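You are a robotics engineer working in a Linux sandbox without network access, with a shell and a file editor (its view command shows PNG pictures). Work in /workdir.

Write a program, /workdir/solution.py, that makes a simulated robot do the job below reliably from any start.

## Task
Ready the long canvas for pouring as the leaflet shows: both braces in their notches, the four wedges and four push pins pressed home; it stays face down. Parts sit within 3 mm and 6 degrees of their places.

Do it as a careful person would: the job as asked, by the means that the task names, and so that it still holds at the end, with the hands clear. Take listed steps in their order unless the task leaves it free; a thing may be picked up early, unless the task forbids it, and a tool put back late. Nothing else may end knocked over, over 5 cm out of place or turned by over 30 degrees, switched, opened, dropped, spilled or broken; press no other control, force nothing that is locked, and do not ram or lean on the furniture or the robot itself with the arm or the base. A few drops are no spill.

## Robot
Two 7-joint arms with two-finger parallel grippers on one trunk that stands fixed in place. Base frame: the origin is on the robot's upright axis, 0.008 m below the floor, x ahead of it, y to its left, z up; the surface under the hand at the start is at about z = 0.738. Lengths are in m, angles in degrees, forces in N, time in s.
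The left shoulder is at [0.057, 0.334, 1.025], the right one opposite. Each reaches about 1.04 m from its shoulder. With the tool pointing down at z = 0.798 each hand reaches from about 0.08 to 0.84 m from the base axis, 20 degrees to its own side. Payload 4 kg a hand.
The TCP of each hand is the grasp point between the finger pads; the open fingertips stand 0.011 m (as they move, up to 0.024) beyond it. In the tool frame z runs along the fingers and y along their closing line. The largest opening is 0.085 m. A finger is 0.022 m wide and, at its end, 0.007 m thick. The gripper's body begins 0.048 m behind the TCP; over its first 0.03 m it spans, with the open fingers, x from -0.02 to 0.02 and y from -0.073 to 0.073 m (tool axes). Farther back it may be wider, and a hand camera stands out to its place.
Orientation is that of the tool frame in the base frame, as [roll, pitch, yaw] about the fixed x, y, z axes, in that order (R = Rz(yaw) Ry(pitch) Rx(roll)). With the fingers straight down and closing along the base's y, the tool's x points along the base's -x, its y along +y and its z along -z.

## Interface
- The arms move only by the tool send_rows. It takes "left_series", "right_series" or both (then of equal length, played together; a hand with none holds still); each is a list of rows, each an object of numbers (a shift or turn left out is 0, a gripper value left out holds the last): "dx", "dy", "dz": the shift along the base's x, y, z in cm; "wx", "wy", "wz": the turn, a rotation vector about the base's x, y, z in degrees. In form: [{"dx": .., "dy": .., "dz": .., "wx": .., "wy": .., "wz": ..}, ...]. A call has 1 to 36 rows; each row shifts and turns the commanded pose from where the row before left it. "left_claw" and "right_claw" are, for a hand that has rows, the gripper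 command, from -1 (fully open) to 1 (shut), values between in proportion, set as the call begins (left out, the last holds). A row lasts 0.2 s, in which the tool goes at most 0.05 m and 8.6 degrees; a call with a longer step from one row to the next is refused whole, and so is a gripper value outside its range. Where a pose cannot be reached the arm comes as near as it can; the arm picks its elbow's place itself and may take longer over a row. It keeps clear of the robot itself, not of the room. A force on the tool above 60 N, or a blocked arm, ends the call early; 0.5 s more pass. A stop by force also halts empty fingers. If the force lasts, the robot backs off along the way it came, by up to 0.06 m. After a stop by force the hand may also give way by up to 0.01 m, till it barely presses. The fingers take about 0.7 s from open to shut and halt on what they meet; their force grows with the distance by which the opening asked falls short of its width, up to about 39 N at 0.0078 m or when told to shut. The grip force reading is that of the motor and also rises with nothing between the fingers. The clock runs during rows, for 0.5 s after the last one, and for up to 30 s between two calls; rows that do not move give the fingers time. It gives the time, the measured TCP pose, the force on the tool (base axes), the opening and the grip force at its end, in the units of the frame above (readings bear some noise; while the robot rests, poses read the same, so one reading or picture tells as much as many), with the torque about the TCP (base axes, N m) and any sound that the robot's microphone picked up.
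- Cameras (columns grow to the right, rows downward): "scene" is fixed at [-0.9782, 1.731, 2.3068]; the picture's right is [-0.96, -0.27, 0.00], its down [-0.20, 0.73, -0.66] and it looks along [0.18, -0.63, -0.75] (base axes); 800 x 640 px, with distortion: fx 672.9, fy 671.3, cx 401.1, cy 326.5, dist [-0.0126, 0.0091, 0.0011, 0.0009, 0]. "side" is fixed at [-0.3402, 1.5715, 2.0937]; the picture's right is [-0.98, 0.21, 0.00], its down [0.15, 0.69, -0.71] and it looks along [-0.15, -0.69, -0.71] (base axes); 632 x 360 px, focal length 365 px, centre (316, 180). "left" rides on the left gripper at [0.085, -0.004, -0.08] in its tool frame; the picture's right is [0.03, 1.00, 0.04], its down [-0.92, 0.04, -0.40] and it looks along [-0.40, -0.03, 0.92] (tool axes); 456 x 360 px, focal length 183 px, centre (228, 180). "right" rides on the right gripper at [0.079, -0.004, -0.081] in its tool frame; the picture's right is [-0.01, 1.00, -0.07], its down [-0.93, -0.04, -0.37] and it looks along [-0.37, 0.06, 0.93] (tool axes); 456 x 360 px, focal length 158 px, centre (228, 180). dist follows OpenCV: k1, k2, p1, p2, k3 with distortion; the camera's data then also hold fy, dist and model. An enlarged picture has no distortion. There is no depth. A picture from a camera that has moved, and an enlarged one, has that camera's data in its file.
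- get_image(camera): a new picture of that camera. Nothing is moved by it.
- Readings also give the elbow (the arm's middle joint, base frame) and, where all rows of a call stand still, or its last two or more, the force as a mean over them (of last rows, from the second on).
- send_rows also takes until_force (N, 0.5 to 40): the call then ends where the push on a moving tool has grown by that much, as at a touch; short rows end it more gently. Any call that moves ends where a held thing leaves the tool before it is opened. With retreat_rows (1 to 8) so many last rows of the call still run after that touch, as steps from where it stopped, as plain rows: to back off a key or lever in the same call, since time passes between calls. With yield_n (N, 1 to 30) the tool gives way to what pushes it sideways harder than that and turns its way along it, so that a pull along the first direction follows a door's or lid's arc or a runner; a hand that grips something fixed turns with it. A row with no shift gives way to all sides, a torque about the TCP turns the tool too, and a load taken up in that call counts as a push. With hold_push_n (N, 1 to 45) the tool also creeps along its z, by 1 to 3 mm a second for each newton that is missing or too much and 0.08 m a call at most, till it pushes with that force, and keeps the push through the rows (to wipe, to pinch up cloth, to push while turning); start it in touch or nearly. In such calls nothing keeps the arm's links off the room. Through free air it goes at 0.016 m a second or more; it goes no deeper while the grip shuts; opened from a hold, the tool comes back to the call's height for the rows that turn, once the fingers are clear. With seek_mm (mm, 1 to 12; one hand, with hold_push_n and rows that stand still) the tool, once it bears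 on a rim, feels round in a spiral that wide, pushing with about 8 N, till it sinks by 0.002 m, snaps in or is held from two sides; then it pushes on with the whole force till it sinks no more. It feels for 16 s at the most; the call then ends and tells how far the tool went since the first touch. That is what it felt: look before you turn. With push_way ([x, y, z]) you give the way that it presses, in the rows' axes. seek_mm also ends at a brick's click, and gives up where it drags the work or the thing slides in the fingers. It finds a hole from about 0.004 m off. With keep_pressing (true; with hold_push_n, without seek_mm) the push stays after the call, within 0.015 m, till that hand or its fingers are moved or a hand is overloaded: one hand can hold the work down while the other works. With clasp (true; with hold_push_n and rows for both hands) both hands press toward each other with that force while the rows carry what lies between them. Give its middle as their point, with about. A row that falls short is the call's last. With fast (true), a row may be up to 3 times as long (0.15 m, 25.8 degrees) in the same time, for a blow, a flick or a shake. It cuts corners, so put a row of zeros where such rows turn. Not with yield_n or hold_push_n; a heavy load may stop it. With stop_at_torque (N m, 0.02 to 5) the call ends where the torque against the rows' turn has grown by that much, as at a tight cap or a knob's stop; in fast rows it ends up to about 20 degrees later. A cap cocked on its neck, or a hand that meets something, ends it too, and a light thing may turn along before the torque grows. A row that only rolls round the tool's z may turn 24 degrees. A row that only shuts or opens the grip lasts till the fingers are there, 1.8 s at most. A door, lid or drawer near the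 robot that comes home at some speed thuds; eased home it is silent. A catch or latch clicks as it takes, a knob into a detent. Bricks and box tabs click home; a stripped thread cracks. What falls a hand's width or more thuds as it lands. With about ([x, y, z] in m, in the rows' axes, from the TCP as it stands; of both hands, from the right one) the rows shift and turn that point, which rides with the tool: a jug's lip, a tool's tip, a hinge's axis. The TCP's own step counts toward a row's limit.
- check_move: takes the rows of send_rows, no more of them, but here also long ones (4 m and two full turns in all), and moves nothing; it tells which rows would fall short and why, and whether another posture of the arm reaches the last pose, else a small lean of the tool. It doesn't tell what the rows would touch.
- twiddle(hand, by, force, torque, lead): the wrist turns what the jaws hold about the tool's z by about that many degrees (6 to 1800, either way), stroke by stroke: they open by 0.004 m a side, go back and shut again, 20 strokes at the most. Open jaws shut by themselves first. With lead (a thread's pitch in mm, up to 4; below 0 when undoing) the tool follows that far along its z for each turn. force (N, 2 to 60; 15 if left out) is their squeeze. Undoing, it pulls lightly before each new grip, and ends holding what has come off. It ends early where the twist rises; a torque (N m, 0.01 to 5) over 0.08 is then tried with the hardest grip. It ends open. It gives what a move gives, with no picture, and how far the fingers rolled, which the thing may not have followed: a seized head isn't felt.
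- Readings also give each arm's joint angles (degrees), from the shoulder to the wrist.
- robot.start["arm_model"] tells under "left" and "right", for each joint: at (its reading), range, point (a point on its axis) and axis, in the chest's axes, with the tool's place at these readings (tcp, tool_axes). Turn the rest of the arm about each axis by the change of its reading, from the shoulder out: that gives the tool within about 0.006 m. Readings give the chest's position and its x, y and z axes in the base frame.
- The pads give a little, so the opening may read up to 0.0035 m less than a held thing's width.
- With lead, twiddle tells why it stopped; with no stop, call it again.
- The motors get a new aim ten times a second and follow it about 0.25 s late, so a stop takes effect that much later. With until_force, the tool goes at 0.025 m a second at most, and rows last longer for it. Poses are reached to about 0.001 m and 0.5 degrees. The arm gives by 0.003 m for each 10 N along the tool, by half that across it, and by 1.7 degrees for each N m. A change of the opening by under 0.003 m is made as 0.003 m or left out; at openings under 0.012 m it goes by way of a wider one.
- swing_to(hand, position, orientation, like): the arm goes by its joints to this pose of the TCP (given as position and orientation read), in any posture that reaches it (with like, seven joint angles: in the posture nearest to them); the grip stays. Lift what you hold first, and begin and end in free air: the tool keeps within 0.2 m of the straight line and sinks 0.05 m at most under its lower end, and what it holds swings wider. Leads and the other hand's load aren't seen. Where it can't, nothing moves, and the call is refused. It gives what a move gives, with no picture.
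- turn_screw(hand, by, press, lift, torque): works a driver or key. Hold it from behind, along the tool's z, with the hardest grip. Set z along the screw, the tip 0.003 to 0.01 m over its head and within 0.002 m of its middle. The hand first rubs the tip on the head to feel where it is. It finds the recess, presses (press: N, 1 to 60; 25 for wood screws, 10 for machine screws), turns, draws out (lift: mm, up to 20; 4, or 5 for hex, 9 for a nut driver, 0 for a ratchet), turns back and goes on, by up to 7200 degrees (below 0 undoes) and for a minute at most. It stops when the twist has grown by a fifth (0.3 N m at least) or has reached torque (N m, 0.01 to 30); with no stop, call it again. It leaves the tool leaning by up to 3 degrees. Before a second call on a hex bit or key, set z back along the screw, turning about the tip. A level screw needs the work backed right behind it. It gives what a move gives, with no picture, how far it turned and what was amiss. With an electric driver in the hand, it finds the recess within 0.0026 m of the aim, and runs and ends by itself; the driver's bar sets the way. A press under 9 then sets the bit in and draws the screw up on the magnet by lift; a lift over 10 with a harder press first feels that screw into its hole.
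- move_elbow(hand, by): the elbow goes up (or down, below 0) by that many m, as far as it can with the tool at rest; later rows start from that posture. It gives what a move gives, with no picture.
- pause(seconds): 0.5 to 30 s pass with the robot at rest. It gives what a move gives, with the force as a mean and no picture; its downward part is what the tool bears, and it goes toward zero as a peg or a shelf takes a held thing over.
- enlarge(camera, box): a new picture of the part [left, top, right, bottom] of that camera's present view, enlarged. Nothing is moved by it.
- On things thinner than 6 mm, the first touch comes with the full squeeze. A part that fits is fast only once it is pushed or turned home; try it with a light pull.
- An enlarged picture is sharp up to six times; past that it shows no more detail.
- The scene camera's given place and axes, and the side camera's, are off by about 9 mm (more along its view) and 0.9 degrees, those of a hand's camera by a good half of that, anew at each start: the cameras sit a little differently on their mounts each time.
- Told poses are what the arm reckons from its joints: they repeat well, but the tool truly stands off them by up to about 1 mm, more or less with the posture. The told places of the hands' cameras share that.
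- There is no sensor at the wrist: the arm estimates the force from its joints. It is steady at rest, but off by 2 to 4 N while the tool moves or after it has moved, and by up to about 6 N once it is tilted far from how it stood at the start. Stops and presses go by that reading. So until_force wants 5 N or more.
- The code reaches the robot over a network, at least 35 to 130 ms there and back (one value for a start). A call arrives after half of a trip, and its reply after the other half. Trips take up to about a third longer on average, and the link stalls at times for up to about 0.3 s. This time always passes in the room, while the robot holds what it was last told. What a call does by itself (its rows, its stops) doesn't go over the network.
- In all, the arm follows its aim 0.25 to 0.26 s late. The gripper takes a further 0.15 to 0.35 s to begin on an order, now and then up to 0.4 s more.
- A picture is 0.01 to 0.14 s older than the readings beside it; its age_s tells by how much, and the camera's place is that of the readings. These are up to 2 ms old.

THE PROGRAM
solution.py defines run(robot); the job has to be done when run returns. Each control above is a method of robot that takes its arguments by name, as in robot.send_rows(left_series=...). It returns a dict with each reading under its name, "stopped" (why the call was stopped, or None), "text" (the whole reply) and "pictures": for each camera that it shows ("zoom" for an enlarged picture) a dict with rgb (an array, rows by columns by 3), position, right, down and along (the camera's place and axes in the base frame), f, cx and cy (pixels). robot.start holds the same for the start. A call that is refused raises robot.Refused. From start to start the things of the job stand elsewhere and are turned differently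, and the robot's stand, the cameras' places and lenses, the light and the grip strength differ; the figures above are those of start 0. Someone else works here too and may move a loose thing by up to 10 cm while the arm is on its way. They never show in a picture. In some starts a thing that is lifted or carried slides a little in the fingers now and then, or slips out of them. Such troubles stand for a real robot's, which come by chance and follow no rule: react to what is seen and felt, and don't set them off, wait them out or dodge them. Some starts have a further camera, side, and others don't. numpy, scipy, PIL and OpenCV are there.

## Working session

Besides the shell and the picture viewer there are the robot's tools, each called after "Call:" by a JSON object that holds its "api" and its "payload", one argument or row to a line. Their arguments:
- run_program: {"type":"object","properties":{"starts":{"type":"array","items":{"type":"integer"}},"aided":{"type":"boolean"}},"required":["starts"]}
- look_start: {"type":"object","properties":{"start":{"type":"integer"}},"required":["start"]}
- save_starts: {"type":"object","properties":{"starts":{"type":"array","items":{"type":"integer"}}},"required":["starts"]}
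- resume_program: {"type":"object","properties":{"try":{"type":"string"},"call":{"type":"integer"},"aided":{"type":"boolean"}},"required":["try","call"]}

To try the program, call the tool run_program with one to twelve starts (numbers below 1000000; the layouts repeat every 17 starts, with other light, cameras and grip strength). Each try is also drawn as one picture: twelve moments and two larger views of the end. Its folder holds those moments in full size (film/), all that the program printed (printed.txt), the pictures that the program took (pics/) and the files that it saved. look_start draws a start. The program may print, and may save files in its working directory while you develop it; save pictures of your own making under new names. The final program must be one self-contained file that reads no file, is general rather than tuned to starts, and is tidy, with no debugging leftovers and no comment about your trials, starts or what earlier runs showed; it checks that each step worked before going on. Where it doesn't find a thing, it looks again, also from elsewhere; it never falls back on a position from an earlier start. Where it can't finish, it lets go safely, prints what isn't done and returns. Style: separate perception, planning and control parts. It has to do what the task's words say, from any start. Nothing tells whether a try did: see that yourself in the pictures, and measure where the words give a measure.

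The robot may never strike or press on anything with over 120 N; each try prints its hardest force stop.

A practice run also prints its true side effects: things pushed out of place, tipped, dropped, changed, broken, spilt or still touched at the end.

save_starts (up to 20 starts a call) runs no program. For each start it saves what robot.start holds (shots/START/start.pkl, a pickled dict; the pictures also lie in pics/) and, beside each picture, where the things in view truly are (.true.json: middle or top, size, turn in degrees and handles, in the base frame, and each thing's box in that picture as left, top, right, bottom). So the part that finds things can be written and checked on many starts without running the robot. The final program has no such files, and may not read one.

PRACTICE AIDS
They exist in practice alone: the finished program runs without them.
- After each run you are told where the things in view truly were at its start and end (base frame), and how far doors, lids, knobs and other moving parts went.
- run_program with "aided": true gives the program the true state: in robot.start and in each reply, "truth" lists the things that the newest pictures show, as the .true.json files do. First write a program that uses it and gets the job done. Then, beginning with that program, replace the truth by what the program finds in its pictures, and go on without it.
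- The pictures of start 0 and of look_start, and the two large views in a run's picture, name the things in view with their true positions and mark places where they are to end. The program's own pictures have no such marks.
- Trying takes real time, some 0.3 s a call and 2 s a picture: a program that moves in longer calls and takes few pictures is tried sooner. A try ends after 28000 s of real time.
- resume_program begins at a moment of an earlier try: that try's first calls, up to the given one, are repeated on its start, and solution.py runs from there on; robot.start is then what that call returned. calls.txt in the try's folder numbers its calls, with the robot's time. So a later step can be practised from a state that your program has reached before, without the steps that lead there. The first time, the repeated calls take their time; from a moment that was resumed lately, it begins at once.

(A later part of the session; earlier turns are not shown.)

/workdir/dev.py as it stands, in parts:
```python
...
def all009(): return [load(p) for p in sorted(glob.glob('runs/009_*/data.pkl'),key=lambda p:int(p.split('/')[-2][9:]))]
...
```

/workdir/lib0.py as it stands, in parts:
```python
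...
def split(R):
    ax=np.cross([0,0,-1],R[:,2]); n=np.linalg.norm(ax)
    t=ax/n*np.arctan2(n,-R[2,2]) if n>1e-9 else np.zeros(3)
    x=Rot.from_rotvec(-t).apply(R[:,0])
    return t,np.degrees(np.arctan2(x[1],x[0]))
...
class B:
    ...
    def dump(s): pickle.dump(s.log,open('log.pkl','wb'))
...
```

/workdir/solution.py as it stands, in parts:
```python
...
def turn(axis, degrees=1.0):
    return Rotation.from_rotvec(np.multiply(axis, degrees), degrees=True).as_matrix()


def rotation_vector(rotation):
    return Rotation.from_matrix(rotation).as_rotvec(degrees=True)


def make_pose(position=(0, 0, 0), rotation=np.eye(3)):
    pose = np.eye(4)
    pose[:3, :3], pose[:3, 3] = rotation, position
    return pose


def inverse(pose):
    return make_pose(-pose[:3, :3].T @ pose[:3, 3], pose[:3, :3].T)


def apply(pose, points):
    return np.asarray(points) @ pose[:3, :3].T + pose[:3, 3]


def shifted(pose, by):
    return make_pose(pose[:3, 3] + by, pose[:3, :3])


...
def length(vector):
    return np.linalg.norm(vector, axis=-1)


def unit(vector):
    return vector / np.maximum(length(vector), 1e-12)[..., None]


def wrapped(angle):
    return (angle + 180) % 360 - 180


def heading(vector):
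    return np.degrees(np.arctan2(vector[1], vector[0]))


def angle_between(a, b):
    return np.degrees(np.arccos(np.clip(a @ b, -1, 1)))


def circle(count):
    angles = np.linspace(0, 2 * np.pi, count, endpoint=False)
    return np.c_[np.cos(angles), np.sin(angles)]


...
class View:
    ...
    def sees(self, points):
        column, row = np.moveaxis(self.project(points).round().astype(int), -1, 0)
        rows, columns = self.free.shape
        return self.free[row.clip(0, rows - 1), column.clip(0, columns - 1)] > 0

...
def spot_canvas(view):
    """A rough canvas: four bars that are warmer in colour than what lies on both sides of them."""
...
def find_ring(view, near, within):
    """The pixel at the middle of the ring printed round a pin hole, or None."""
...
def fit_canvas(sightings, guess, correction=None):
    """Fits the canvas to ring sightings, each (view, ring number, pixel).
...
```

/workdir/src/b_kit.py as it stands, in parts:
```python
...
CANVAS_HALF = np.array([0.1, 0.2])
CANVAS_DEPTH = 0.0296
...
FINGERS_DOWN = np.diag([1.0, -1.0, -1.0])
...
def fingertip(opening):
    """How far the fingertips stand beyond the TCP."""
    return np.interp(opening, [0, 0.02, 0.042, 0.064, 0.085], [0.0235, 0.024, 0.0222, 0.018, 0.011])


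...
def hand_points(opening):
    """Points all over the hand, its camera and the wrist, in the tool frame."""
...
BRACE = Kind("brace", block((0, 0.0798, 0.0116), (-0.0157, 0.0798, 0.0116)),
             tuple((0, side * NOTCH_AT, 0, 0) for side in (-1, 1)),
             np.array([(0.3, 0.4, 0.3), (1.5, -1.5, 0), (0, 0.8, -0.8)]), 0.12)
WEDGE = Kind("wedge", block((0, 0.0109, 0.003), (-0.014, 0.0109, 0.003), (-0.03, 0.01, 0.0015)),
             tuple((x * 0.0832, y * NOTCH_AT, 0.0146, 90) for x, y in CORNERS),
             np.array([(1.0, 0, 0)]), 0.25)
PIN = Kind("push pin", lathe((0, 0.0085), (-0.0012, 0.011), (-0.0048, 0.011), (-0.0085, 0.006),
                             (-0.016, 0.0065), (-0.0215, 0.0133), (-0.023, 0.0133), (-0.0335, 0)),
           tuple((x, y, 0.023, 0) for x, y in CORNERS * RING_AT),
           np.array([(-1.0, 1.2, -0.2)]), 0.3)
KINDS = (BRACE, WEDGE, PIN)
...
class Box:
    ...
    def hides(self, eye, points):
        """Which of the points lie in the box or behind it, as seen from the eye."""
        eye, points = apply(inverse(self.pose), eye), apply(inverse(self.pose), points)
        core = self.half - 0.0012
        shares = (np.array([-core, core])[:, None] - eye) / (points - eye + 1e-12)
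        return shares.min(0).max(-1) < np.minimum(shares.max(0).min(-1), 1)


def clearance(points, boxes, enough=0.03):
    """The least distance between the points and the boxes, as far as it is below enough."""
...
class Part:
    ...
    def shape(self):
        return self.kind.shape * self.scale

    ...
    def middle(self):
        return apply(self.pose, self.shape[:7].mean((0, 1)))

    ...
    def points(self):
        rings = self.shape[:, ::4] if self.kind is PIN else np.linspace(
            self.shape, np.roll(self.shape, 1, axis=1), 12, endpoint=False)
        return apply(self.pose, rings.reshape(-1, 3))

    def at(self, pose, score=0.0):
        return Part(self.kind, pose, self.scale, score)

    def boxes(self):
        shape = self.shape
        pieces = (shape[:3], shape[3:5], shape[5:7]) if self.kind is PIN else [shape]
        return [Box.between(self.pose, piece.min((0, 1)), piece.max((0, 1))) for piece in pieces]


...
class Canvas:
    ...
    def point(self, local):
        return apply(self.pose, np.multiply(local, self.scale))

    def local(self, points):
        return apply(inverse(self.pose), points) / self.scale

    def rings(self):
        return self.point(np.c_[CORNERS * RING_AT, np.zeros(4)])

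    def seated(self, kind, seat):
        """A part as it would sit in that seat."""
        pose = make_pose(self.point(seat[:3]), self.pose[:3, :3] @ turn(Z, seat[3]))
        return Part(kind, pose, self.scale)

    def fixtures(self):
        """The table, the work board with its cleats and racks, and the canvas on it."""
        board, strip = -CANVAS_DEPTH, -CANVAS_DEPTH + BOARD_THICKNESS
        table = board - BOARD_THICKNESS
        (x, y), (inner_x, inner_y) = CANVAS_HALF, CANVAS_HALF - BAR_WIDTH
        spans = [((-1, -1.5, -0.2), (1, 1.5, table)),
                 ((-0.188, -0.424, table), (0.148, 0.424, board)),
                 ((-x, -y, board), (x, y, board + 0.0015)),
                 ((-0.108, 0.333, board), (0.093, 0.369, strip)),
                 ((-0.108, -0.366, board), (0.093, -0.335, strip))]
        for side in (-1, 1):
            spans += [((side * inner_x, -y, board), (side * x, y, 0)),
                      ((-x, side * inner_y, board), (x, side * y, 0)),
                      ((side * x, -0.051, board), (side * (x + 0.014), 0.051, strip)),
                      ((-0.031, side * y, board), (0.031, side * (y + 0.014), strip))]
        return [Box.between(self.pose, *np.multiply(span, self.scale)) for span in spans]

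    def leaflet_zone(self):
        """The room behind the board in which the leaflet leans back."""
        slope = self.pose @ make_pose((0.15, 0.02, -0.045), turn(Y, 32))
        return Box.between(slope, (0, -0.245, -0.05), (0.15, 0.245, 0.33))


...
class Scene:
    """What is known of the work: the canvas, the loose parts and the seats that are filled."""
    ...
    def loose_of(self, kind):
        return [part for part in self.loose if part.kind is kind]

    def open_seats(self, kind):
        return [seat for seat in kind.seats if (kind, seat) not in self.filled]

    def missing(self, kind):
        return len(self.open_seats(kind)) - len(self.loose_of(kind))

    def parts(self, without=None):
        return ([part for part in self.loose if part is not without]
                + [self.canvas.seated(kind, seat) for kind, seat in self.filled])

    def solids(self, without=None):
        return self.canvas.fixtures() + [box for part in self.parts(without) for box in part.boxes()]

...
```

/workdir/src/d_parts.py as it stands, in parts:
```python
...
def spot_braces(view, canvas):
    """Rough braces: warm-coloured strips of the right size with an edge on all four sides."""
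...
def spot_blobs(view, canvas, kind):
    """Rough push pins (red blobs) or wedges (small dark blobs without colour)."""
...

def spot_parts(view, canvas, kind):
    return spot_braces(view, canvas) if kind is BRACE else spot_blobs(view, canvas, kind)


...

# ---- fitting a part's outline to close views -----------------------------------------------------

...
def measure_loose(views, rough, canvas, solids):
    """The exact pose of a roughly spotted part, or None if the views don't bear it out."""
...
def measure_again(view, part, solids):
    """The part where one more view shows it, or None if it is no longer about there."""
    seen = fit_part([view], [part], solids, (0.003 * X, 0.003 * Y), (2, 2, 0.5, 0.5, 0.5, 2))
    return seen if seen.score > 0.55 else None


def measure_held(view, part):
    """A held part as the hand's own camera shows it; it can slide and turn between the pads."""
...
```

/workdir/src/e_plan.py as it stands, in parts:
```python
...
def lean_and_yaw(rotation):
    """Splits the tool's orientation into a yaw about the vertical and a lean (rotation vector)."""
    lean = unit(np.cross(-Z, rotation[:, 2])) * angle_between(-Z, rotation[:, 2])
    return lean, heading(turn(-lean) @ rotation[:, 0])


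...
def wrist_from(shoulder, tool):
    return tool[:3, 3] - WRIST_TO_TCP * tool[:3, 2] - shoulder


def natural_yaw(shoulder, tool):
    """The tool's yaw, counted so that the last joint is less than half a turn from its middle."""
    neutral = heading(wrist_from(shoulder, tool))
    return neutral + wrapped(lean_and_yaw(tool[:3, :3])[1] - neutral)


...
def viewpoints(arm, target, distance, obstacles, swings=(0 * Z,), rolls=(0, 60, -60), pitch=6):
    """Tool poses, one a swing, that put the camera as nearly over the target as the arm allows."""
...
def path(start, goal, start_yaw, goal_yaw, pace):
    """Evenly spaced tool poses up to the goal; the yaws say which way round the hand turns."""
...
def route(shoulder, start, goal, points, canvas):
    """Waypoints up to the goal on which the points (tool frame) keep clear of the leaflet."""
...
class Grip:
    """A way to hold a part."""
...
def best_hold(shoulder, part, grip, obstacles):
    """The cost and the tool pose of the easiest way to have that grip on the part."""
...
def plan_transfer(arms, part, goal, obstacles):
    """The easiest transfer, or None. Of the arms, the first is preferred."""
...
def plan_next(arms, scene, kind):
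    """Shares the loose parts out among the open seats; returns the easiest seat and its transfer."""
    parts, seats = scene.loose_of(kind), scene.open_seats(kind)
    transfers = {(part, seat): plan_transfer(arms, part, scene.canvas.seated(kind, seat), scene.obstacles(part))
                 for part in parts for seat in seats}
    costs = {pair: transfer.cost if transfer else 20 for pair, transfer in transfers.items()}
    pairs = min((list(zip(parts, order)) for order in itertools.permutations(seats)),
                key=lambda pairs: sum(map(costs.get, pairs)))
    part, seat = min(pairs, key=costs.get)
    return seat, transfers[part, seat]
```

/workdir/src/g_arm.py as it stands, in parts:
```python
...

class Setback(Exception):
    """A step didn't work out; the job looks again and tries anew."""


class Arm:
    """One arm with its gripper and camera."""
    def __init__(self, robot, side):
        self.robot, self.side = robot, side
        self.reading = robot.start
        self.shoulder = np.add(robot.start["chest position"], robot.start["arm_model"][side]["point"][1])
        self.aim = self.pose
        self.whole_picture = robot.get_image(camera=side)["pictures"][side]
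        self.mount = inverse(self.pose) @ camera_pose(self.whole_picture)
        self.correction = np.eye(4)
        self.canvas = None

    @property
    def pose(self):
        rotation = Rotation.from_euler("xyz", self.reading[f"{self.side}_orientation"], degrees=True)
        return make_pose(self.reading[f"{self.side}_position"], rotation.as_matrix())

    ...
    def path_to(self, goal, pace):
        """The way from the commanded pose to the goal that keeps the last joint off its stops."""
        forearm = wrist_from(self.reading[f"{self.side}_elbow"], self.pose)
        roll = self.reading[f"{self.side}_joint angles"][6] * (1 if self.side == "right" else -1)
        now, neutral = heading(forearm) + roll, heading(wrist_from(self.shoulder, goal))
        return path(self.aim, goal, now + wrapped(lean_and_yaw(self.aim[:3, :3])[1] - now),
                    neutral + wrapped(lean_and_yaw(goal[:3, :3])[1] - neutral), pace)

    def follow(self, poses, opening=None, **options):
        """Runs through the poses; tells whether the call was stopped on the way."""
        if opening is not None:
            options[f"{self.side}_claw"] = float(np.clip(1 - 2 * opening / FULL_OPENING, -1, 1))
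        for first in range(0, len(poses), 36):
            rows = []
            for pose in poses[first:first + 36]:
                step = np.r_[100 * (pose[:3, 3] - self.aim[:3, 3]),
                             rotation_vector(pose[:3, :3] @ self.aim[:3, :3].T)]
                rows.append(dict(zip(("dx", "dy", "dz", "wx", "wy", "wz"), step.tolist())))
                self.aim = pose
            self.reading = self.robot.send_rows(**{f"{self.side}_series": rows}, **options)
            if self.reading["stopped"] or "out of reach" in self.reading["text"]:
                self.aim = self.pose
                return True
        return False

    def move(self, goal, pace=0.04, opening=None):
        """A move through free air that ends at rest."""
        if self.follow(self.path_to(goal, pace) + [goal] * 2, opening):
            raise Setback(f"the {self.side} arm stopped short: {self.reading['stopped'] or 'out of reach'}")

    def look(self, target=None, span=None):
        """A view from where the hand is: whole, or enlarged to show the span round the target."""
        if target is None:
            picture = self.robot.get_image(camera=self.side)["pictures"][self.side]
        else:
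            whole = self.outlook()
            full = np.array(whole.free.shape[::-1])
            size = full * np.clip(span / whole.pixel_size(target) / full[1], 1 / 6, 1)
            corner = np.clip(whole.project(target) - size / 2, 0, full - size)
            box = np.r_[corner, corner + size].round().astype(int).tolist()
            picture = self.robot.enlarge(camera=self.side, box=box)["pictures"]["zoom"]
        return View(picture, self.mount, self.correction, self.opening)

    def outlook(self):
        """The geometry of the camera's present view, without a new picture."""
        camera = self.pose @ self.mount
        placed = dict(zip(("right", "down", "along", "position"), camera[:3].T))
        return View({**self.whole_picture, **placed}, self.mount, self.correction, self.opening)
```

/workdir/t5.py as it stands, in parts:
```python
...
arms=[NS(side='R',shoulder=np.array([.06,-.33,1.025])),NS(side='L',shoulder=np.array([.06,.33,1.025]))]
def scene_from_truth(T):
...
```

```bash
cd /workdir && python3 - <<'EOF'
def sub(path,a,b,n=1):
    s=open(path).read(); assert s.count(a)>=1,(path,a); open(path,'w').write(s.replace(a,b,n))
sub('src/b_kit.py','((-1, -1.5, -0.2), (1, 1.5, table))','((-0.205, -1.5, -0.2), (1, 1.5, table))')
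sub('src/e_plan.py','''    return seat, transfers[part, seat]
''','''    return part, seat, transfers[part, seat]


def fingertips_on(arm, part, obstacles):
    """The tool pose that sets the shut fingertips on the middle of the part's top, or None."""
    top = np.r_[part.middle[:2], part.middle[2] + min(np.ptp(part.points[:, 2]) / 2, 0.0115)]
    upright = part if part.pose[2, 2] > 0.9 else part.at(make_pose(top))
    for lean in (0, 10, -10, 20, -20):
        tips = make_pose(rotation=turn(Y, lean) @ FINGERS_DOWN) @ make_pose(-fingertip(0) * Z)
        cost, tool = best_hold(arm.shoulder, upright, Grip(tips, 0, 0, 0), obstacles)
        if cost < 4:
            return tool
    return None


def plan_drag(arms, scene, part, goal):
    """A short slide that brings a hemmed-in part to where it can be gripped, or None."""
    obstacles = scene.obstacles(part)
    body = part.points + 0.005 * Z
    foot = np.r_[part.middle[:2], part.points[:, 2].min() - 0.005] + np.c_[0.01 * circle(4), np.zeros(4)]
    room = min(clearance(body, obstacles) - 0.0005, 0.001)
    slides = []
    for distance, way in itertools.product((0.02, 0.04), circle(12)):
        slide = distance * scene.canvas.pose[:3, :2] @ way
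        if (all(clearance(body + share * slide, obstacles) > room for share in (0.25, 0.5, 0.75, 1))
                and all(clearance(point[None] + slide, obstacles) < 0 for point in foot)):
            transfer = plan_transfer(arms, part.at(shifted(part.pose, slide)), goal, obstacles)
            if transfer:
                slides.append((transfer.cost + 10 * distance, slide))
    return min(slides, key=lambda slide: slide[0])[1] if slides else None
''')
s=open('src/g_arm.py').read()
s=s.replace('''        self.canvas = None
''','''        self.calibrated = False
        self.heard_snap = False
''')
s=s.replace('''        now, neutral = heading(forearm) + roll, heading(wrist_from(self.shoulder, goal))
        return path(self.aim, goal, now + wrapped(lean_and_yaw(self.aim[:3, :3])[1] - now),
                    neutral + wrapped(lean_and_yaw(goal[:3, :3])[1] - neutral), pace)''','''        now = heading(forearm) + roll
        return path(self.aim, goal, now + wrapped(lean_and_yaw(self.aim[:3, :3])[1] - now),
                    natural_yaw(self.shoulder, goal), pace)''')
s=s.replace('''            if self.reading["stopped"] or''','''            self.heard_snap |= "snap" in self.reading["text"]
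            if self.reading["stopped"] or''')
a=s.index('    def move('); b=s.index('    def look(')
s=s[:a]+'''    def move(self, goal, pace=0.04, opening=None):
        """A move through free air that ends at rest."""
        for _ in range(2):
            if not self.follow(self.path_to(goal, pace) + [goal] * 2, opening):
                return
            if self.reading["stopped"]:
                break
        raise Setback(f"the {self.side} arm stopped short: {self.reading['stopped'] or 'out of reach'}")

    def settle(self, goal):
        """A slow move that makes up for what the arm falls short of the goal."""
        self.move(goal, pace=0.008)
        for _ in range(3):
            miss = goal[:3, 3] - self.pose[:3, 3]
            if length(miss[:2]) < 0.0006:
                break
            self.move(shifted(self.aim, 0.6 * miss))

    def lower(self, to_height):
        """Goes straight down till it touches something; tells whether it did."""
        goal = shifted(self.aim, (to_height - self.pose[2, 3]) * Z)
        return self.follow(self.path_to(goal, 0.002), until_force=TOUCH_FORCE)

    def set_fingers(self, opening):
        self.follow([self.aim] * 6, opening)

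    def push_down(self, most, resting):
        """Pushes ever harder till a snap or that force, then eases off; resting is the free reading.

        The arm springs outward and tips under a load, so the aim is led against that.
        """
        start = self.pose
        outward = (start[:3, 3] - self.shoulder) * (1, 1, 0)
        step = 0.0045 * (length(outward) * Z + 0.25 * outward)
        for _ in range(30):
            force, drift = self.force - resting, self.pose[:3, 3] - start[:3, 3]
            if self.heard_snap or force[2] > most or length(drift) > 0.014:
                break
            tipped = rotation_vector(self.pose[:3, :3] @ start[:3, :3].T)
            aim = make_pose(self.aim[:3, 3] - step + (0.00012 * force - 0.6 * drift) * (1, 1, 0),
                            turn(-0.6 * tipped) @ self.aim[:3, :3])
            if self.follow([aim]):
                break
        self.follow(self.path_to(self.pose, 0.006))

'''+s[b:]
s=s.replace('''

class Setback''','''
TOUCH_FORCE = 6.0
PRESS_FORCE = 49.0
SHUT = 0.004  # the opening at which the fingers hide least of the picture


class Setback''')
open('src/g_arm.py','w').write(s)
EOF
cat > src/h_job.py <<'EOF'
class Job:
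    """Works through the leaflet, one arm at a time."""

    def __init__(self, robot):
        self.arms = [Arm(robot, "right"), Arm(robot, "left")]
        self.arm = self.arms[0]
        self.scene = None
        self.seen_by = {}      # loose part -> the arm that measured it
        self.last_seen = None  # about where a part went missing
        self.held = None       # the part in the hand, in the tool frame
        self.taken_from = None

    # ---- getting about ---------------------------------------------------------------------------

    def load_points(self):
        return hand_points(SHUT) if self.held is None else np.r_[hand_points(SHUT), self.held.points]

    def raised(self, tool):
        """The tool pose, lifted till hand and load pass over everything on the board."""
        lowest = apply(tool, self.load_points())[:, 2].min()
        return shifted(tool, max(0, self.scene.canvas.pose[2, 3] + 0.04 - lowest) * Z)

    def rise(self):
        goal = self.raised(self.arm.aim)
        if goal[2, 3] > self.arm.aim[2, 3] + 0.005:
            self.arm.move(goal, pace=0.008)

    def travel(self, goal, opening=SHUT):
        self.rise()
        for stop in route(self.arm.shoulder, self.arm.aim, goal, self.load_points(), self.scene.canvas):
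            self.arm.move(stop, *((0.025, None) if self.held else (0.04, opening)))

    def use(self, arm):
        if arm is not self.arm:
            self.travel(parked(self.arm.shoulder))
            self.arm = arm
            if arm.calibrated:
                self.check_canvas()
            else:
                self.calibrate((3, 3, 0.5, 1, 0.2))

    # ---- looking ---------------------------------------------------------------------------------

    def views_of(self, target, distance, span, swings=(0 * Z,)):
        views = []
        for tool in viewpoints(self.arm, target, distance, self.scene.obstacles(), swings):
            self.travel(tool)
            views.append(self.arm.look(target, span))
        return views

    def sight_rings(self, within):
        sightings = []
        for number, ring in enumerate(self.scene.canvas.rings()):
            if PIN.seats[number] in self.scene.open_seats(PIN) and self.arm.outlook().sees(ring):
                view = self.arm.look(ring, 2 * within + 0.04)
                pixel = find_ring(view, ring, within)
                if pixel is not None:
                    sightings.append((view, number, pixel))
        return sightings

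    def find_canvas(self):
        self.arms[1].move(parked(self.arms[1].shoulder), opening=SHUT)
        for ahead, left in ((0.36, 0.11), (0.46, 0), (0.36, -0.15), (0.4, 0.3)):
            self.arm.move(make_pose(self.arm.shoulder + (ahead, left, 0.055), FINGERS_DOWN), opening=SHUT)
            canvas = spot_canvas(self.arm.look())
            if canvas is not None:
                self.scene = Scene(canvas, [], [])
                try:
                    return self.calibrate((50, 50, 5, 20, 6))
                except Setback as setback:
                    print(f"{setback}; looking again")
        raise Setback("the canvas wasn't found")

    def calibrate(self, doubt):
        """Measures the canvas from several sides, and with it how the camera sits on the hand."""
        arm, scene = self.arm, self.scene
        guess, sightings = scene.canvas, []
        for roll, pitch, distance in ((None, 0, 0), (80, 22, 0.28), (-80, 22, 0.28), (0, 6, 0.22)):
            if roll is not None:
                for tool in viewpoints(arm, scene.canvas.pose[:3, 3], distance, scene.obstacles(),
                                       rolls=[roll], pitch=pitch):
                    self.travel(tool)
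            sightings += self.sight_rings(0.03)
            scene.canvas, arm.correction, misses = fit_canvas(sightings, guess, np.eye(4),
                                                              doubt + (4, 4, 6, 0.6, 0.6, 0.6))
        if np.sum(misses < 0.001) < 8:
            scene.canvas = guess
            raise Setback("the canvas's corner holes weren't made out")
        arm.calibrated = True

    def check_canvas(self):
        """Measures the canvas anew, since it has play between its cleats."""
        scene = self.scene
        for roll, within in ((0, 0.008), (40, 0.02), (-40, 0.03)):
            for tool in viewpoints(self.arm, scene.canvas.pose[:3, 3], 0.26, scene.obstacles(), rolls=[roll]):
                self.travel(tool)
            sightings = self.sight_rings(within)
            if len(sightings) >= min(2, len(scene.open_seats(PIN))):
                scene.canvas = fit_canvas(sightings, scene.canvas, self.arm.correction, (3, 3, 0.7))[0]
                return
        raise Setback("the canvas's corner holes weren't made out")

    def inspect(self, rough):
        """Measures a part closely from two sides; None if there is none."""
        if rough.kind is BRACE:
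            distance, span, swing = 0.25, 0.22, 12 * rough.pose[:3, 0]
        else:
            distance, span, swing = 0.19, 0.08, 17 * unit((rough.middle - self.arm.shoulder) * (1, 1, 0))
        views = self.views_of(rough.middle, distance, span, (swing, -swing))
        return measure_loose(views, rough, self.scene.canvas, self.scene.solids(rough)) if views else None

    def add_loose(self, rough):
        part = self.inspect(rough)
        if part and not overlaps(part, self.scene.parts()):
            self.scene.loose.append(part)
            self.seen_by[part] = self.arm

    def forget(self, part):
        self.scene.loose.remove(part)
        self.last_seen = part.middle

    def gather(self, needed):
        """Searches ever more widely till no part of the needed kind is missing."""
        scene = self.scene
        for spots, swing in search_rounds(scene.canvas, self.last_seen):
            if not scene.missing(needed):
                return
            self.use(self.arms[0])
            views = [view for spot in spots for view in self.views_of(spot, 0.36, 0.39, [swing])]
            for kind in filter(scene.missing, KINDS):
                for rough in candidates(views, scene, kind)[:scene.missing(kind) + 4]:
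                    if scene.missing(kind) and not overlaps(rough, scene.parts()):
                        self.add_loose(rough)
        if scene.missing(needed):
            raise Setback(f"a {needed.name} wasn't found")

    def check_held(self):
        """Looks how the part sits in the fingers."""
        part = self.held.at(self.arm.pose @ self.held.pose)
        target = apply(self.arm.pose, (0.05, 0, 0.02)) if part.kind is BRACE else part.middle
        part = measure_held(self.arm.look(target, 0.15 if part.kind is BRACE else 0.06), part)
        if part.score > 0.4:
            self.held = part.at(inverse(self.arm.pose) @ part.pose)

    # ---- handling --------------------------------------------------------------------------------

    def approach(self, part, tool, opening):
        """Comes to rest over a loose part and makes sure that it is still there."""
        self.travel(self.raised(tool), opening)
        view = self.arm.look(part.middle, 0.2 if part.kind is BRACE else 0.07)
        self.forget(part)
        seen = measure_again(view, part, self.scene.solids())
        if seen is None:
            raise Setback(f"the {part.kind.name} is no longer where it was")
        tool = seen.pose @ inverse(part.pose) @ tool
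        self.arm.settle(shifted(tool, 0.022 * Z))
        return seen, tool

    def take(self, transfer):
        arm, grip = self.arm, transfer.grip
        part, tool = self.approach(transfer.part, transfer.take, grip.opening)
        if arm.lower(tool[2, 3]) and arm.pose[2, 3] > tool[2, 3] + 0.004:
            raise Setback(f"the fingers met something on their way to the {part.kind.name}")
        arm.set_fingers(0)
        if abs(arm.opening - grip.width) > 0.003:
            arm.set_fingers(max(grip.opening, arm.opening + 0.008))
            raise Setback(f"the fingers didn't close on the {part.kind.name}")
        slip = (inverse(arm.pose) @ tool)[:3, 3] * (1, 0, 1)
        self.held, self.taken_from = part.at(shifted(inverse(grip.pose), slip)), part
        self.rise()

    def set_down(self, goal, aside=0 * Z):
        """Lowers the held part toward the goal; tells how far above it the part came to rest."""
        self.travel(self.raised(goal.pose @ inverse(self.held.pose)))
        self.check_held()
        tool = shifted(goal.pose @ inverse(self.held.pose), aside)
        self.arm.settle(shifted(tool, 0.022 * Z))
        self.resting = self.arm.force
        self.arm.heard_snap = False
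        self.arm.lower(tool[2, 3] - 0.01)
        return self.arm.pose[2, 3] - tool[2, 3]

    def let_go(self, opening):
        self.arm.set_fingers(opening)
        self.last_seen, self.held = apply(self.arm.pose, self.held.middle), None
        self.rise()

    def seat(self, transfer, seat):
        """Brings the held part into its seat and pushes it home."""
        arm, goal, kind = self.arm, transfer.goal, transfer.goal.kind
        for aside in entry_offsets(self.scene.canvas, kind, seat):
            if self.set_down(goal, aside) < 0.011:
                arm.push_down(10 if kind is BRACE else PRESS_FORCE, self.resting)
                if arm.heard_snap or (arm.pose @ self.held.pose - goal.pose)[2, 3] < 0.004:
                    break
        else:
            raise Setback(f"the {kind.name} didn't go in")
        self.let_go(transfer.grip.opening)
        self.check_canvas()
        goal = self.scene.canvas.seated(kind, seat)
        part = self.inspect(goal)
        if part is None or length(part.middle - goal.middle) > 0.004:
            raise Setback(f"the {kind.name} doesn't sit in its place")
        self.scene.filled.append((kind, seat))

    def drag(self, part, slide):
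        """Slides a part over the table under the shut fingertips."""
        arm = self.arm
        tool = fingertips_on(arm, part, self.scene.obstacles(part))
        if tool is None:
            raise Setback(f"the {part.kind.name} is out of reach")
        part, tool = self.approach(part, tool, SHUT)
        if arm.lower(tool[2, 3] - 0.01):
            arm.move(shifted(arm.aim, -0.002 * Z))
            arm.move(shifted(arm.aim, slide), pace=0.0025)
        self.last_seen = part.middle + slide

    def advance(self, kind):
        """One step toward having all parts of that kind in their seats."""
        self.gather(kind)
        part, seat, transfer = plan_next(self.arms, self.scene, kind)
        if transfer is None:
            slide = plan_drag(self.arms, self.scene, part, self.scene.canvas.seated(kind, seat))
            if slide is None:
                self.forget(part)
                raise Setback(f"the {kind.name} can't be gripped where it lies")
            self.use(self.arms[0])
            self.drag(part, slide)
        elif self.arm is not transfer.arm:
            self.use(transfer.arm)
        elif self.seen_by[part] is not transfer.arm:
            self.forget(part)
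            self.add_loose(part)
        else:
            self.take(transfer)
            self.seat(transfer, seat)

    def recover(self):
        """Empties the hand after a setback."""
        if self.held and self.arm.opening < 0.002:
            self.last_seen, self.held = apply(self.arm.pose, self.held.middle), None
        elif self.held:
            self.set_down(self.taken_from)
            self.let_go(self.arm.opening + 0.008)

    def work(self):
        self.find_canvas()
        setbacks = 0
        for kind in KINDS:
            for _ in range(30):
                try:
                    self.recover()
                    if not self.scene.open_seats(kind):
                        break
                    self.advance(kind)
                except Setback as setback:
                    print(f"{setback}; trying again")
                    setbacks += 1
                    if setbacks > 3:
                        return
        self.travel(parked(self.arm.shoulder))


def run(robot):
    Job(robot).work()
EOF
cat >> src/e_plan.py <<'EOF'
def entry_offsets(canvas, kind, seat):
    """Where to try a part's way in, one try after the other; a wedge keeps to the notch's bevelled wall."""
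    outward, left = np.sign(seat[0] or 1) * canvas.pose[:3, 0], canvas.pose[:3, 1]
    tries = {BRACE: [(0, 0), (0, 1.5), (0, -1.5)],
             WEDGE: [(0.6, 0), (2, 0), (-0.8, 0)],
             PIN: [(0, 0), (2, 0), (-2, 0)]}[kind]
    return [(a * outward + b * left) / 1000 for a, b in tries]


def parked(shoulder):
    return make_pose(shoulder + (0.24, np.sign(shoulder[1]) * 0.19, 0.07), FINGERS_DOWN)


def search_rounds(canvas, last_seen):
    """Spots to look at for parts, round by round, each round with the slant of its views."""
    def grid(xs, ys):
        return [canvas.point((x, y, -CANVAS_DEPTH)) for y in ys for x in xs]

    if last_seen is not None:
        x, y, _ = canvas.local(last_seen)
        yield grid([x], [y]), 0 * Z
    yield grid((-0.1, 0.08), (0.44, 0.22, 0, -0.22, -0.44)), 0 * Z
    yield grid((-0.15, 0.02, 0.2), (-0.58, -0.34, -0.11, 0.11, 0.34, 0.58)), 15 * canvas.pose[:3, 0]


EOF
python3 - <<'EOF'
s=open('/workdir/src/d_parts.py').read()
a=s.index('def spot_parts'); b=s.index('# ---- fitting a part')
s=s[:a]+'''def overlaps(part, others):
    return any(box.distance(part.middle) < 0.011
               for other in others if other.kind is part.kind for box in other.boxes())


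def distinct(parts):
    """The parts, best first, without second sightings of the same one."""
    kept = []
    for part in sorted(parts, key=lambda part: -part.score):
        if not overlaps(part, kept):
            kept.append(part)
    return kept


def candidates(views, scene, kind):
    """Rough sightings of parts that aren't known yet, the likeliest first."""
    canvas, found = scene.canvas, []
    for view in views:
        for part in spot_braces(view, canvas) if kind is BRACE else spot_blobs(view, canvas, kind):
            x, y, _ = canvas.local(part.middle)
            if x > -0.2 and not overlaps(part, scene.parts()):
                on_leaflet = canvas.leaflet_zone().hides(view.pose[:3, 3], part.middle[None])[0]
                on_canvas = abs(x) < CANVAS_HALF[0] and abs(y) < CANVAS_HALF[1]
                found.append(part.at(part.pose, part.score - 0.5 * on_leaflet - 0.15 * on_canvas))
    return distinct(found)


'''+s[b:]
open('/workdir/src/d_parts.py','w').write(s)
EOF
cat > spy.py <<'EOF'


# ---------------------------------------------------------------- development logging
import pickle, time, traceback
_run = run
_print = print
def run(robot):
    G = globals(); log = []; st = dict(n=0, truth=[]); out = open('log.txt', 'w')
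    np.set_printoptions(precision=4, suppress=True, linewidth=200, legacy='1.25')
    def say(*a): _print('[%d]' % st['n'], *a, file=out, flush=True)
    def both(*a): say('!!', *a); _print(st['n'], *[str(x)[:90] for x in a])
    G['print'] = both
    class Spy:
        start = robot.start; Refused = robot.Refused
        def __getattr__(s, name):
            def f(**k):
                r = getattr(robot, name)(**k); st['n'] += 1
                if name in ('enlarge', 'get_image'):
                    st['truth'] = [t for t in r.get('truth', []) if t['name'] in ('canvas brace', 'canvas wedge', 'giant push pin', 'long blank canvas')]
                    log.append(dict(fn='truth', n=st['n'], truth=st['truth']))
                else:
                    sd = 'left' if 'left_series' in k or k.get('hand') == 'left' else 'right'
                    heard = [l for l in r['text'].split('\n') if 'heard' in l or 'out of reach' in l]
                    say('  .', r['time_s'], sd[0], r[sd + '_position'], r[sd + '_orientation'], 'F', r[sd + '_contact_force'], 'w', r[sd + '_gripper_width'], 'q', np.round(r[sd + '_joint angles']).astype(int), (r['stopped'] or '')[:140], *heard)
                return r
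            return f
    def pk(o):
        if isinstance(o, View): return ('view', dict(n=o.n, focal=o.focal, centre=o.centre, told=o.told, pose=o.pose, tool=o.tool, opening=o.opening))
        if isinstance(o, Part): return ('part', o.kind.name, o.pose, o.scale, o.score)
        if isinstance(o, Kind): return ('kind', o.name)
        if isinstance(o, Canvas): return ('canvas', o.pose, o.scale)
        if isinstance(o, Box): return ('box', o.pose, o.half)
        if isinstance(o, Scene): return ('scene', pk(o.canvas), pk(o.loose), [(k.name, s) for k, s in o.filled])
        if isinstance(o, (list, tuple)): return [pk(x) for x in o]
        return o
    def show(o):
        if isinstance(o, Part):
            T = [t for t in st['truth'] if o.kind.name in t['name']]; s = ''
            c = apply(o.pose, (0, 0, o.shape[-1, 0, 2] / 2))
            if T:
                t = min(T, key=lambda t: length(c - t['centre'])); s = ' err %s tyaw %s ttilt %s' % (((c - t['centre']) * 1000).round(1), t['yaw'], t['tilt'])
            return '<%s %s yaw %.1f tilt %.1f s %.2f%s>' % (o.kind.name, c, heading(o.pose[:, 0]), angle_between(Z, o.pose[:3, 2]), o.score, s)
        if isinstance(o, Canvas): return '<canvas %s %.2f %.4f %s>' % (o.pose[:3, 3], heading(o.pose[:, 0]), o.scale, [(t['centre'][:2], t['foot_top_z'][1]) for t in st['truth'] if 'blank' in t['name']])
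        if isinstance(o, Transfer): return '<%s cost %.1f grip %s lean %d w %.4f/%.4f>' % (o.arm.side, o.cost, o.grip.pose[:3, 3], round(angle_between(-Z, o.grip.pose[:3, 2])), o.grip.width, o.grip.opening)
        if isinstance(o, (list, tuple)): return '(' + ' '.join(show(x) for x in o[:8]) + ')'
        if isinstance(o, np.ndarray): return str(o[:3, 3]) if o.shape == (4, 4) else str(o)
        if isinstance(o, float): return '%.4f' % o
        return getattr(o, 'side', getattr(o, 'name', str(o)[:30]))
    def wrap(name, keep):
        f = G[name]
        def g(*a, **k):
            r = f(*a, **k); say(name, show(r))
            if keep: log.append(dict(fn=name, n=st['n'], args=pk(a), out=pk(r), truth=st['truth']))
            return r
        G[name] = g
    for name in list(G):
        if name.startswith('measure_') or name in ('candidates', 'fit_canvas'): wrap(name, True)
        if name in ('plan_next', 'plan_drag', 'plan_relay'): wrap(name, False)
    look = Arm.look
    def look2(s, *a, **k): v = look(s, *a, **k); v.n = st['n']; return v
    Arm.look = look2
    def trace(cls, name):
        f = getattr(cls, name)
        def g(s, *a, **k):
            say('>', name); r = f(s, *a, **k)
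            if r is not None: say('<', name, show(r))
            return r
        setattr(cls, name, g)
    for name in ('take', 'set_down', 'let_go', 'seat', 'drag', 'press', 'calibrate'):
        if hasattr(Job, name): trace(Job, name)
    trace(Arm, 'push_down')
    t0 = time.process_time()
    try: (G.get('devrun') or _run)(Spy())
    except Exception: both(traceback.format_exc()[-80:]); say(traceback.format_exc())
    pickle.dump(log, open('log.pkl', 'wb')); say('cpu', time.process_time() - t0)
EOF
cat src/*.py spy.py > solution.py; python3 -c "import solution"; python3 -m pyflakes solution.py 2>&1 | head; python3 - <<'EOF'
import sys; sys.path.insert(0,'/workdir')
from t5 import *
for D in all009():
    if D['name'] in('12','14'):
        S=scene_from_truth(D['truth'])
        for p in S.loose_of(BRACE):
            g=S.canvas.seated(BRACE,BRACE.seats[0]);t0=time.time()
            if not plan_transfer(arms,p,g,S.obstacles(p)): print(S.canvas.local(p.middle),plan_drag(arms,S,p,g),fingertips_on(arms[0],p,S.obstacles(p))[:3,3],time.time()-t0)
EOF
```

```text
python3.13: No module named pyflakes
[-0.025  -0.4426 -0.0371] [-0.0024 -0.0199  0.    ] [ 0.39   -0.677   0.7723] 1.9457440376281738
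[-0.004  -0.3097 -0.0222] [0.0126 0.0155 0.    ] [ 0.438  -0.602   0.7853] 1.5008320808410645
```

Call:
{"api": "run_program", "payload": {
  "starts": [0,1,12],
  "aided": true
}}

```text
start 0: the program ran to its end; ended at 504 s after 332 calls; force stops 0; side effects: prep wedge3 is still touched; picture: runs/010_start0/film.png
truly, at the start (base frame, m): canvas brace middle [0.346, -0.165, 0.761], turned -177.0 degrees; canvas brace middle [0.608, -0.64, 0.745], turned -74.0 degrees; canvas wedge middle [0.376, 0.137, 0.773], turned 98.0 degrees; giant push pin middle [0.474, -0.557, 0.775], turned -82.0 degrees; canvas wedge middle [0.429, 0.144, 0.773], turned 98.0 degrees; giant push pin middle [0.527, -0.549, 0.775], turned -82.0 degrees; canvas wedge middle [0.483, 0.152, 0.773], turned -84.0 degrees; giant push pin middle [0.581, -0.541, 0.775], turned -82.0 degrees; canvas wedge middle [0.537, 0.16, 0.773], turned 100.0 degrees; giant push pin middle [0.635, -0.534, 0.775], turned 151.0 degrees; long blank canvas middle [0.513, -0.197, 0.768], turned -82.0 degrees; canvas work board middle [0.493, -0.2, 0.753], turned -82.0 degrees; canvas leaflet middle [0.784, -0.14, 0.865], turned -78.0 degrees
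truly, at the end (base frame, m): canvas brace middle [0.508, -0.129, 0.775], turned 98.0 degrees; canvas brace middle [0.523, -0.263, 0.775], turned -82.0 degrees; canvas wedge middle [0.376, 0.137, 0.773], turned 98.0 degrees; giant push pin middle [0.474, -0.557, 0.775], turned -82.0 degrees; canvas wedge middle [0.422, -0.141, 0.783], turned 98.0 degrees; giant push pin middle [0.527, -0.549, 0.775], turned -82.0 degrees; canvas wedge middle [0.421, -0.14, 0.813], turned -82.0 degrees; giant push pin middle [0.581, -0.541, 0.775], turned -82.0 degrees; canvas wedge middle [0.537, 0.16, 0.773], turned 100.0 degrees; long blank canvas middle [0.513, -0.196, 0.768], turned -82.0 degrees; canvas work board middle [0.493, -0.2, 0.753], turned -82.0 degrees; canvas leaflet middle [0.784, -0.14, 0.865], turned -78.0 degrees
165 the wedge doesn't sit in its place; trying again
242 the wedge didn't go in; trying again
288 the wedge didn't go in; trying again
332 the wedge didn't go in; trying again

start 1: the program ran to its end; ended at 347 s after 227 calls; force stops 0; side effects: none; picture: runs/010_start1/film.png
truly, at the start (base frame, m): canvas brace middle [0.517, 0.109, 0.745], turned 53.0 degrees; canvas brace middle [0.43, -0.604, 0.742], turned 110.0 degrees; canvas wedge middle [0.488, 0.199, 0.758], turned 78.0 degrees; giant push pin middle [0.341, -0.491, 0.759], turned -102.0 degrees; canvas wedge middle [0.541, 0.188, 0.758], turned 76.0 degrees; canvas wedge middle [0.595, 0.177, 0.758], turned 78.0 degrees; canvas wedge middle [0.648, 0.165, 0.758], turned 78.0 degrees; giant push pin middle [0.501, -0.526, 0.759], turned -102.0 degrees; long blank canvas middle [0.502, -0.165, 0.752], turned -102.0 degrees; canvas work board middle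 [0.482, -0.161, 0.738], turned -102.0 degrees; canvas leaflet middle [0.765, -0.212, 0.859], turned -101.0 degrees
truly, at the end (base frame, m): canvas brace middle [0.488, -0.231, 0.759], turned 78.0 degrees; canvas brace middle [0.503, -0.094, 0.775], turned -102.0 degrees; canvas wedge middle [0.488, 0.199, 0.758], turned 78.0 degrees; giant push pin middle [0.341, -0.491, 0.759], turned -102.0 degrees; canvas wedge middle [0.541, 0.188, 0.758], turned 76.0 degrees; giant push pin middle [0.394, -0.503, 0.759], turned -102.0 degrees; canvas wedge middle [0.595, 0.177, 0.758], turned 78.0 degrees; giant push pin middle [0.448, -0.514, 0.759], turned -102.0 degrees; canvas wedge middle [0.648, 0.165, 0.758], turned 78.0 degrees; giant push pin middle [0.501, -0.526, 0.759], turned -102.0 degrees; canvas work board middle [0.482, -0.161, 0.738], turned -102.0 degrees; long blank canvas middle [0.502, -0.165, 0.752], turned -102.0 degrees
134 the brace doesn't sit in its place; trying again
167 the brace doesn't sit in its place; trying again
204 the brace didn't go in; trying again
227 the brace can't be gripped where it lies; trying again

start 12: the program ran to its end; ended at 377 s after 240 calls; force stops 2, the hardest at 73 N; side effects: prep brace1 is still touched; prep brace2 is still touched; picture: runs/010_start12/film.png
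truly, at the start (base frame, m): canvas brace middle [0.504, 0.001, 0.756], turned -105.0 degrees; canvas brace middle [0.39, -0.677, 0.741], turned -99.0 degrees; canvas wedge middle [0.421, 0.089, 0.768], turned 83.0 degrees; giant push pin middle [0.341, -0.581, 0.769], turned -97.0 degrees; canvas wedge middle [0.472, 0.083, 0.768], turned 83.0 degrees; giant push pin middle [0.393, -0.587, 0.769], turned 54.0 degrees; canvas wedge middle [0.524, 0.077, 0.768], turned 83.0 degrees; giant push pin middle [0.445, -0.593, 0.769], turned -97.0 degrees; canvas wedge middle [0.576, 0.07, 0.768], turned 85.0 degrees; giant push pin middle [0.496, -0.599, 0.769], turned -97.0 degrees; long blank canvas middle [0.466, -0.256, 0.763], turned -97.0 degrees; canvas work board middle [0.447, -0.254, 0.748], turned -97.0 degrees; canvas leaflet middle [0.735, -0.268, 0.862], turned -100.0 degrees
truly, at the end (base frame, m): canvas brace middle [0.454, -0.326, 0.783], turned 21.0 degrees; canvas brace middle [0.46, -0.322, 0.802], turned 83.0 degrees; canvas wedge middle [0.421, 0.089, 0.768], turned 83.0 degrees; canvas wedge middle [0.472, 0.083, 0.768], turned 83.0 degrees; canvas wedge middle [0.524, 0.077, 0.768], turned 83.0 degrees; canvas wedge middle [0.576, 0.07, 0.768], turned 85.0 degrees; long blank canvas middle [0.462, -0.262, 0.771], turned -96.0 degrees; canvas work board middle [0.447, -0.254, 0.748], turned -97.0 degrees; canvas leaflet middle [0.735, -0.268, 0.862], turned -100.0 degrees
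112 the brace doesn't sit in its place; trying again
146 the brace didn't go in; trying again
197 the right arm stopped short: stopped in row 2 (right hand): the force on the tool passed i
240 the brace didn't go in; trying again
```

```bash
cd /workdir && grep -v '   \. ' runs/010_start0/log.txt | cut -c1-230 | grep -v candidates | head -64
```

```text
[5] > calibrate
[9] fit_canvas (<canvas [ 0.5074 -0.1982  0.7732] 7.91 1.0121 [([0.513, -0.197], 0.783)]> [ 0.     -0.     -0.0002] [0.0001 0.0001 0.0001 0.0001])
[12] fit_canvas (<canvas [ 0.5103 -0.196   0.7787] 7.94 0.9992 [([0.513, -0.197], 0.783)]> [-0.0024 -0.0022 -0.0018] [0.0001 0.0001 0.0002 0.0001 0.0001 0.0001])
[17] fit_canvas (<canvas [ 0.5114 -0.1966  0.783 ] 8.09 1.0010 [([0.513, -0.197], 0.783)]> [-0.0016 -0.0013 -0.0067] [0.0001 0.0001 0.0002 0.0001 0.0001 0.0001 0.0001 0.0001])
[22] fit_canvas (<canvas [ 0.5114 -0.1966  0.7839] 8.11 1.0000 [([0.513, -0.197], 0.783)]> [-0.0018 -0.0023 -0.0078] [0.0002 0.0001 0.0002 0.0001 0.0001 0.     0.0001 0.0001 0.0001 0.0001 0.0001 0.0003])
[46] measure_loose <brace [ 0.3442 -0.1641  0.7616] yaw 93.1 tilt 2.5 s 1.00 err [-1.8  0.9  0.6] tyaw -177.0 ttilt 0>
[50] measure_loose <brace [ 0.607  -0.6382  0.7455] yaw 15.9 tilt 0.6 s 0.97 err [-1.   1.8  0.5] tyaw -74.0 ttilt 0>
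[54] measure_loose <wedge [0.3746 0.1364 0.773 ] yaw 97.9 tilt 2.5 s 0.86 err [-1.4 -0.6  0. ] tyaw 98.0 ttilt 0>
[58] measure_loose <wedge [0.5349 0.1604 0.7733] yaw 100.1 tilt 2.5 s 0.86 err [-2.1  0.4  0.3] tyaw 100.0 ttilt 0>
[62] measure_loose <wedge [0.4276 0.1446 0.773 ] yaw 98.0 tilt 1.7 s 0.87 err [-1.4  0.6 -0. ] tyaw 98.0 ttilt 0>
[66] measure_loose <wedge [0.4816 0.1524 0.7731] yaw 96.7 tilt 1.1 s 0.87 err [-1.4  0.4  0.1] tyaw -84.0 ttilt 0>
[70] measure_loose <push pin [ 0.4732 -0.5552  0.7761] yaw 8.1 tilt 0.4 s 0.88 err [-0.8  1.8  1.1] tyaw -82.0 ttilt 0>
[74] measure_loose <push pin [ 0.527  -0.5476  0.7757] yaw 9.2 tilt 0.3 s 0.90 err [-0.   1.4  0.7] tyaw -82.0 ttilt 0>
[78] measure_loose <push pin [ 0.5804 -0.54    0.7762] yaw 7.6 tilt 0.2 s 0.88 err [-0.6  1.   1.2] tyaw -82.0 ttilt 0>
[82] measure_loose <push pin [ 0.6341 -0.5324  0.7761] yaw 8.4 tilt 0.1 s 0.88 err [-0.9  1.6  1.1] tyaw 151.0 ttilt 0>
[82] plan_next (<brace [ 0.3442 -0.1641  0.7616] yaw 93.1 tilt 2.5 s 1.00 err [-1.8  0.9  0.6] tyaw -177.0 ttilt 0> (0 0.0667 0 0) <right cost 0.5 grip [0.     0.     0.0112] lean 0 w 0.0235/0.0415>)
[82] > take
[84] measure_again <brace [ 0.344  -0.1647  0.7625] yaw 93.1 tilt 2.4 s 1.00 err [-2.   0.3  1.5] tyaw -177.0 ttilt 0>
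[91] > seat
[91] > set_down
[93] measure_held <brace [ 0.4964 -0.127   0.8269] yaw 8.7 tilt 1.8 s 0.58 err [-5.6  0.  -1.1] tyaw 98.0 ttilt 2>
[98] < set_down -0.0011
[98] > push_down
[102] > let_go
[109] fit_canvas (<canvas [ 0.5113 -0.1966  0.7839] 8.11 1.0000 [([0.513, -0.197], 0.783)]> [-0.0018 -0.0023 -0.0078] [0.0001 0.0001 0.0001 0.0001])
[113] measure_loose <brace [ 0.5054 -0.1298  0.7761] yaw 7.9 tilt 0.6 s 0.98 err [-1.6  1.2  1.1] tyaw 98.0 ttilt 0>
[113] plan_next (<brace [ 0.607  -0.6382  0.7455] yaw 15.9 tilt 0.6 s 0.97 err [-1.   1.8  0.5] tyaw -74.0 ttilt 0> (0 -0.0667 0 0) <right cost 3.3 grip [-0.045   0.      0.0112] lean 0 w 0.0235/0.0305>)
[113] > take
[115] measure_again <brace [ 0.6072 -0.6379  0.7456] yaw 15.9 tilt 0.7 s 0.98 err [-0.8  2.1  0.6] tyaw -74.0 ttilt 0>
[119] > seat
[119] > set_down
[121] measure_held <brace [ 0.5197 -0.2619  0.8296] yaw 8.8 tilt 1.0 s 0.99 err [-1.3  1.1 -0.4] tyaw -82.0 ttilt 1>
[123] < set_down -0.0012
[123] > push_down
[127] > let_go
[134] fit_canvas (<canvas [ 0.5112 -0.1964  0.7839] 8.09 1.0000 [([0.513, -0.197], 0.783)]> [-0.0018 -0.0023 -0.0078] [0.0001 0.0001 0.0001 0.0001])
[138] measure_loose <brace [ 0.5213 -0.2623  0.776 ] yaw 8.0 tilt 1.2 s 0.98 err [-0.7  1.7  1. ] tyaw -82.0 ttilt 0>
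[138] plan_next (<wedge [0.4276 0.1446 0.773 ] yaw 98.0 tilt 1.7 s 0.87 err [-1.4  0.6 -0. ] tyaw 98.0 ttilt 0> (-0.0832 0.0667 0.0146 90) <right cost 0.4 grip [0.     0.     0.0132] lean 0 w 0.0061/0.0201>)
[138] > take
[140] measure_again <wedge [0.428  0.1439 0.7731] yaw 98.3 tilt 1.1 s 0.95 err [-1.  -0.1  0.1] tyaw 98.0 ttilt 0>
[145] > seat
[145] > set_down
[147] measure_held <wedge [ 0.4177 -0.1419  0.8404] yaw 98.1 tilt 0.3 s 1.00 err [-1.3  0.1  2.4] tyaw 98.0 ttilt 1>
[150] < set_down 0.0026
[150] > push_down
[154] > let_go
[161] fit_canvas (<canvas [ 0.5108 -0.1966  0.7839] 8.17 1.0000 [([0.512, -0.197], 0.783)]> [-0.0018 -0.0023 -0.0078] [0.0002 0.0001 0.0001 0.0002])
[165] measure_loose None
[165] !! the wedge doesn't sit in its place; trying again
[171] measure_loose None
[175] measure_loose None
[179] measure_loose None
[183] measure_loose None
[187] measure_loose None
[211] measure_loose <wedge [ 0.4111 -0.1498  0.7514] yaw 98.4 tilt 91.4 s 0.69 err [ -8.9  -6.8 -31.6] tyaw 98.0 ttilt 0>
[211] plan_next (<wedge [0.4816 0.1524 0.7731] yaw 96.7 tilt 1.1 s 0.87 err [-1.4  0.4  0.1] tyaw -84.0 ttilt 0> (-0.0832 0.0667 0.0146 90) <right cost 0.4 grip [0.     0.     0.0132] lean 0 w 0.0061/0.0201>)
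[211] > take
[213] measure_again <wedge [0.4819 0.1516 0.7732] yaw 96.9 tilt 1.1 s 0.88 err [-1.1 -0.4  0.2] tyaw -84.0 ttilt 0>
[219] > seat
[219] > set_down
[221] measure_held <wedge [ 0.416  -0.1465  0.8369] yaw 98.4 tilt 1.6 s 0.99 err [-1.  -1.5 -2.1] tyaw -82.0 ttilt 1>
[226] < set_down 0.0275
[226] > set_down
[229] measure_held <wedge [ 0.4189 -0.1426  0.8378] yaw 98.0 tilt 1.4 s 0.93 err [-1.1 -2.6 -2.2] tyaw -82.0 ttilt 2>
```

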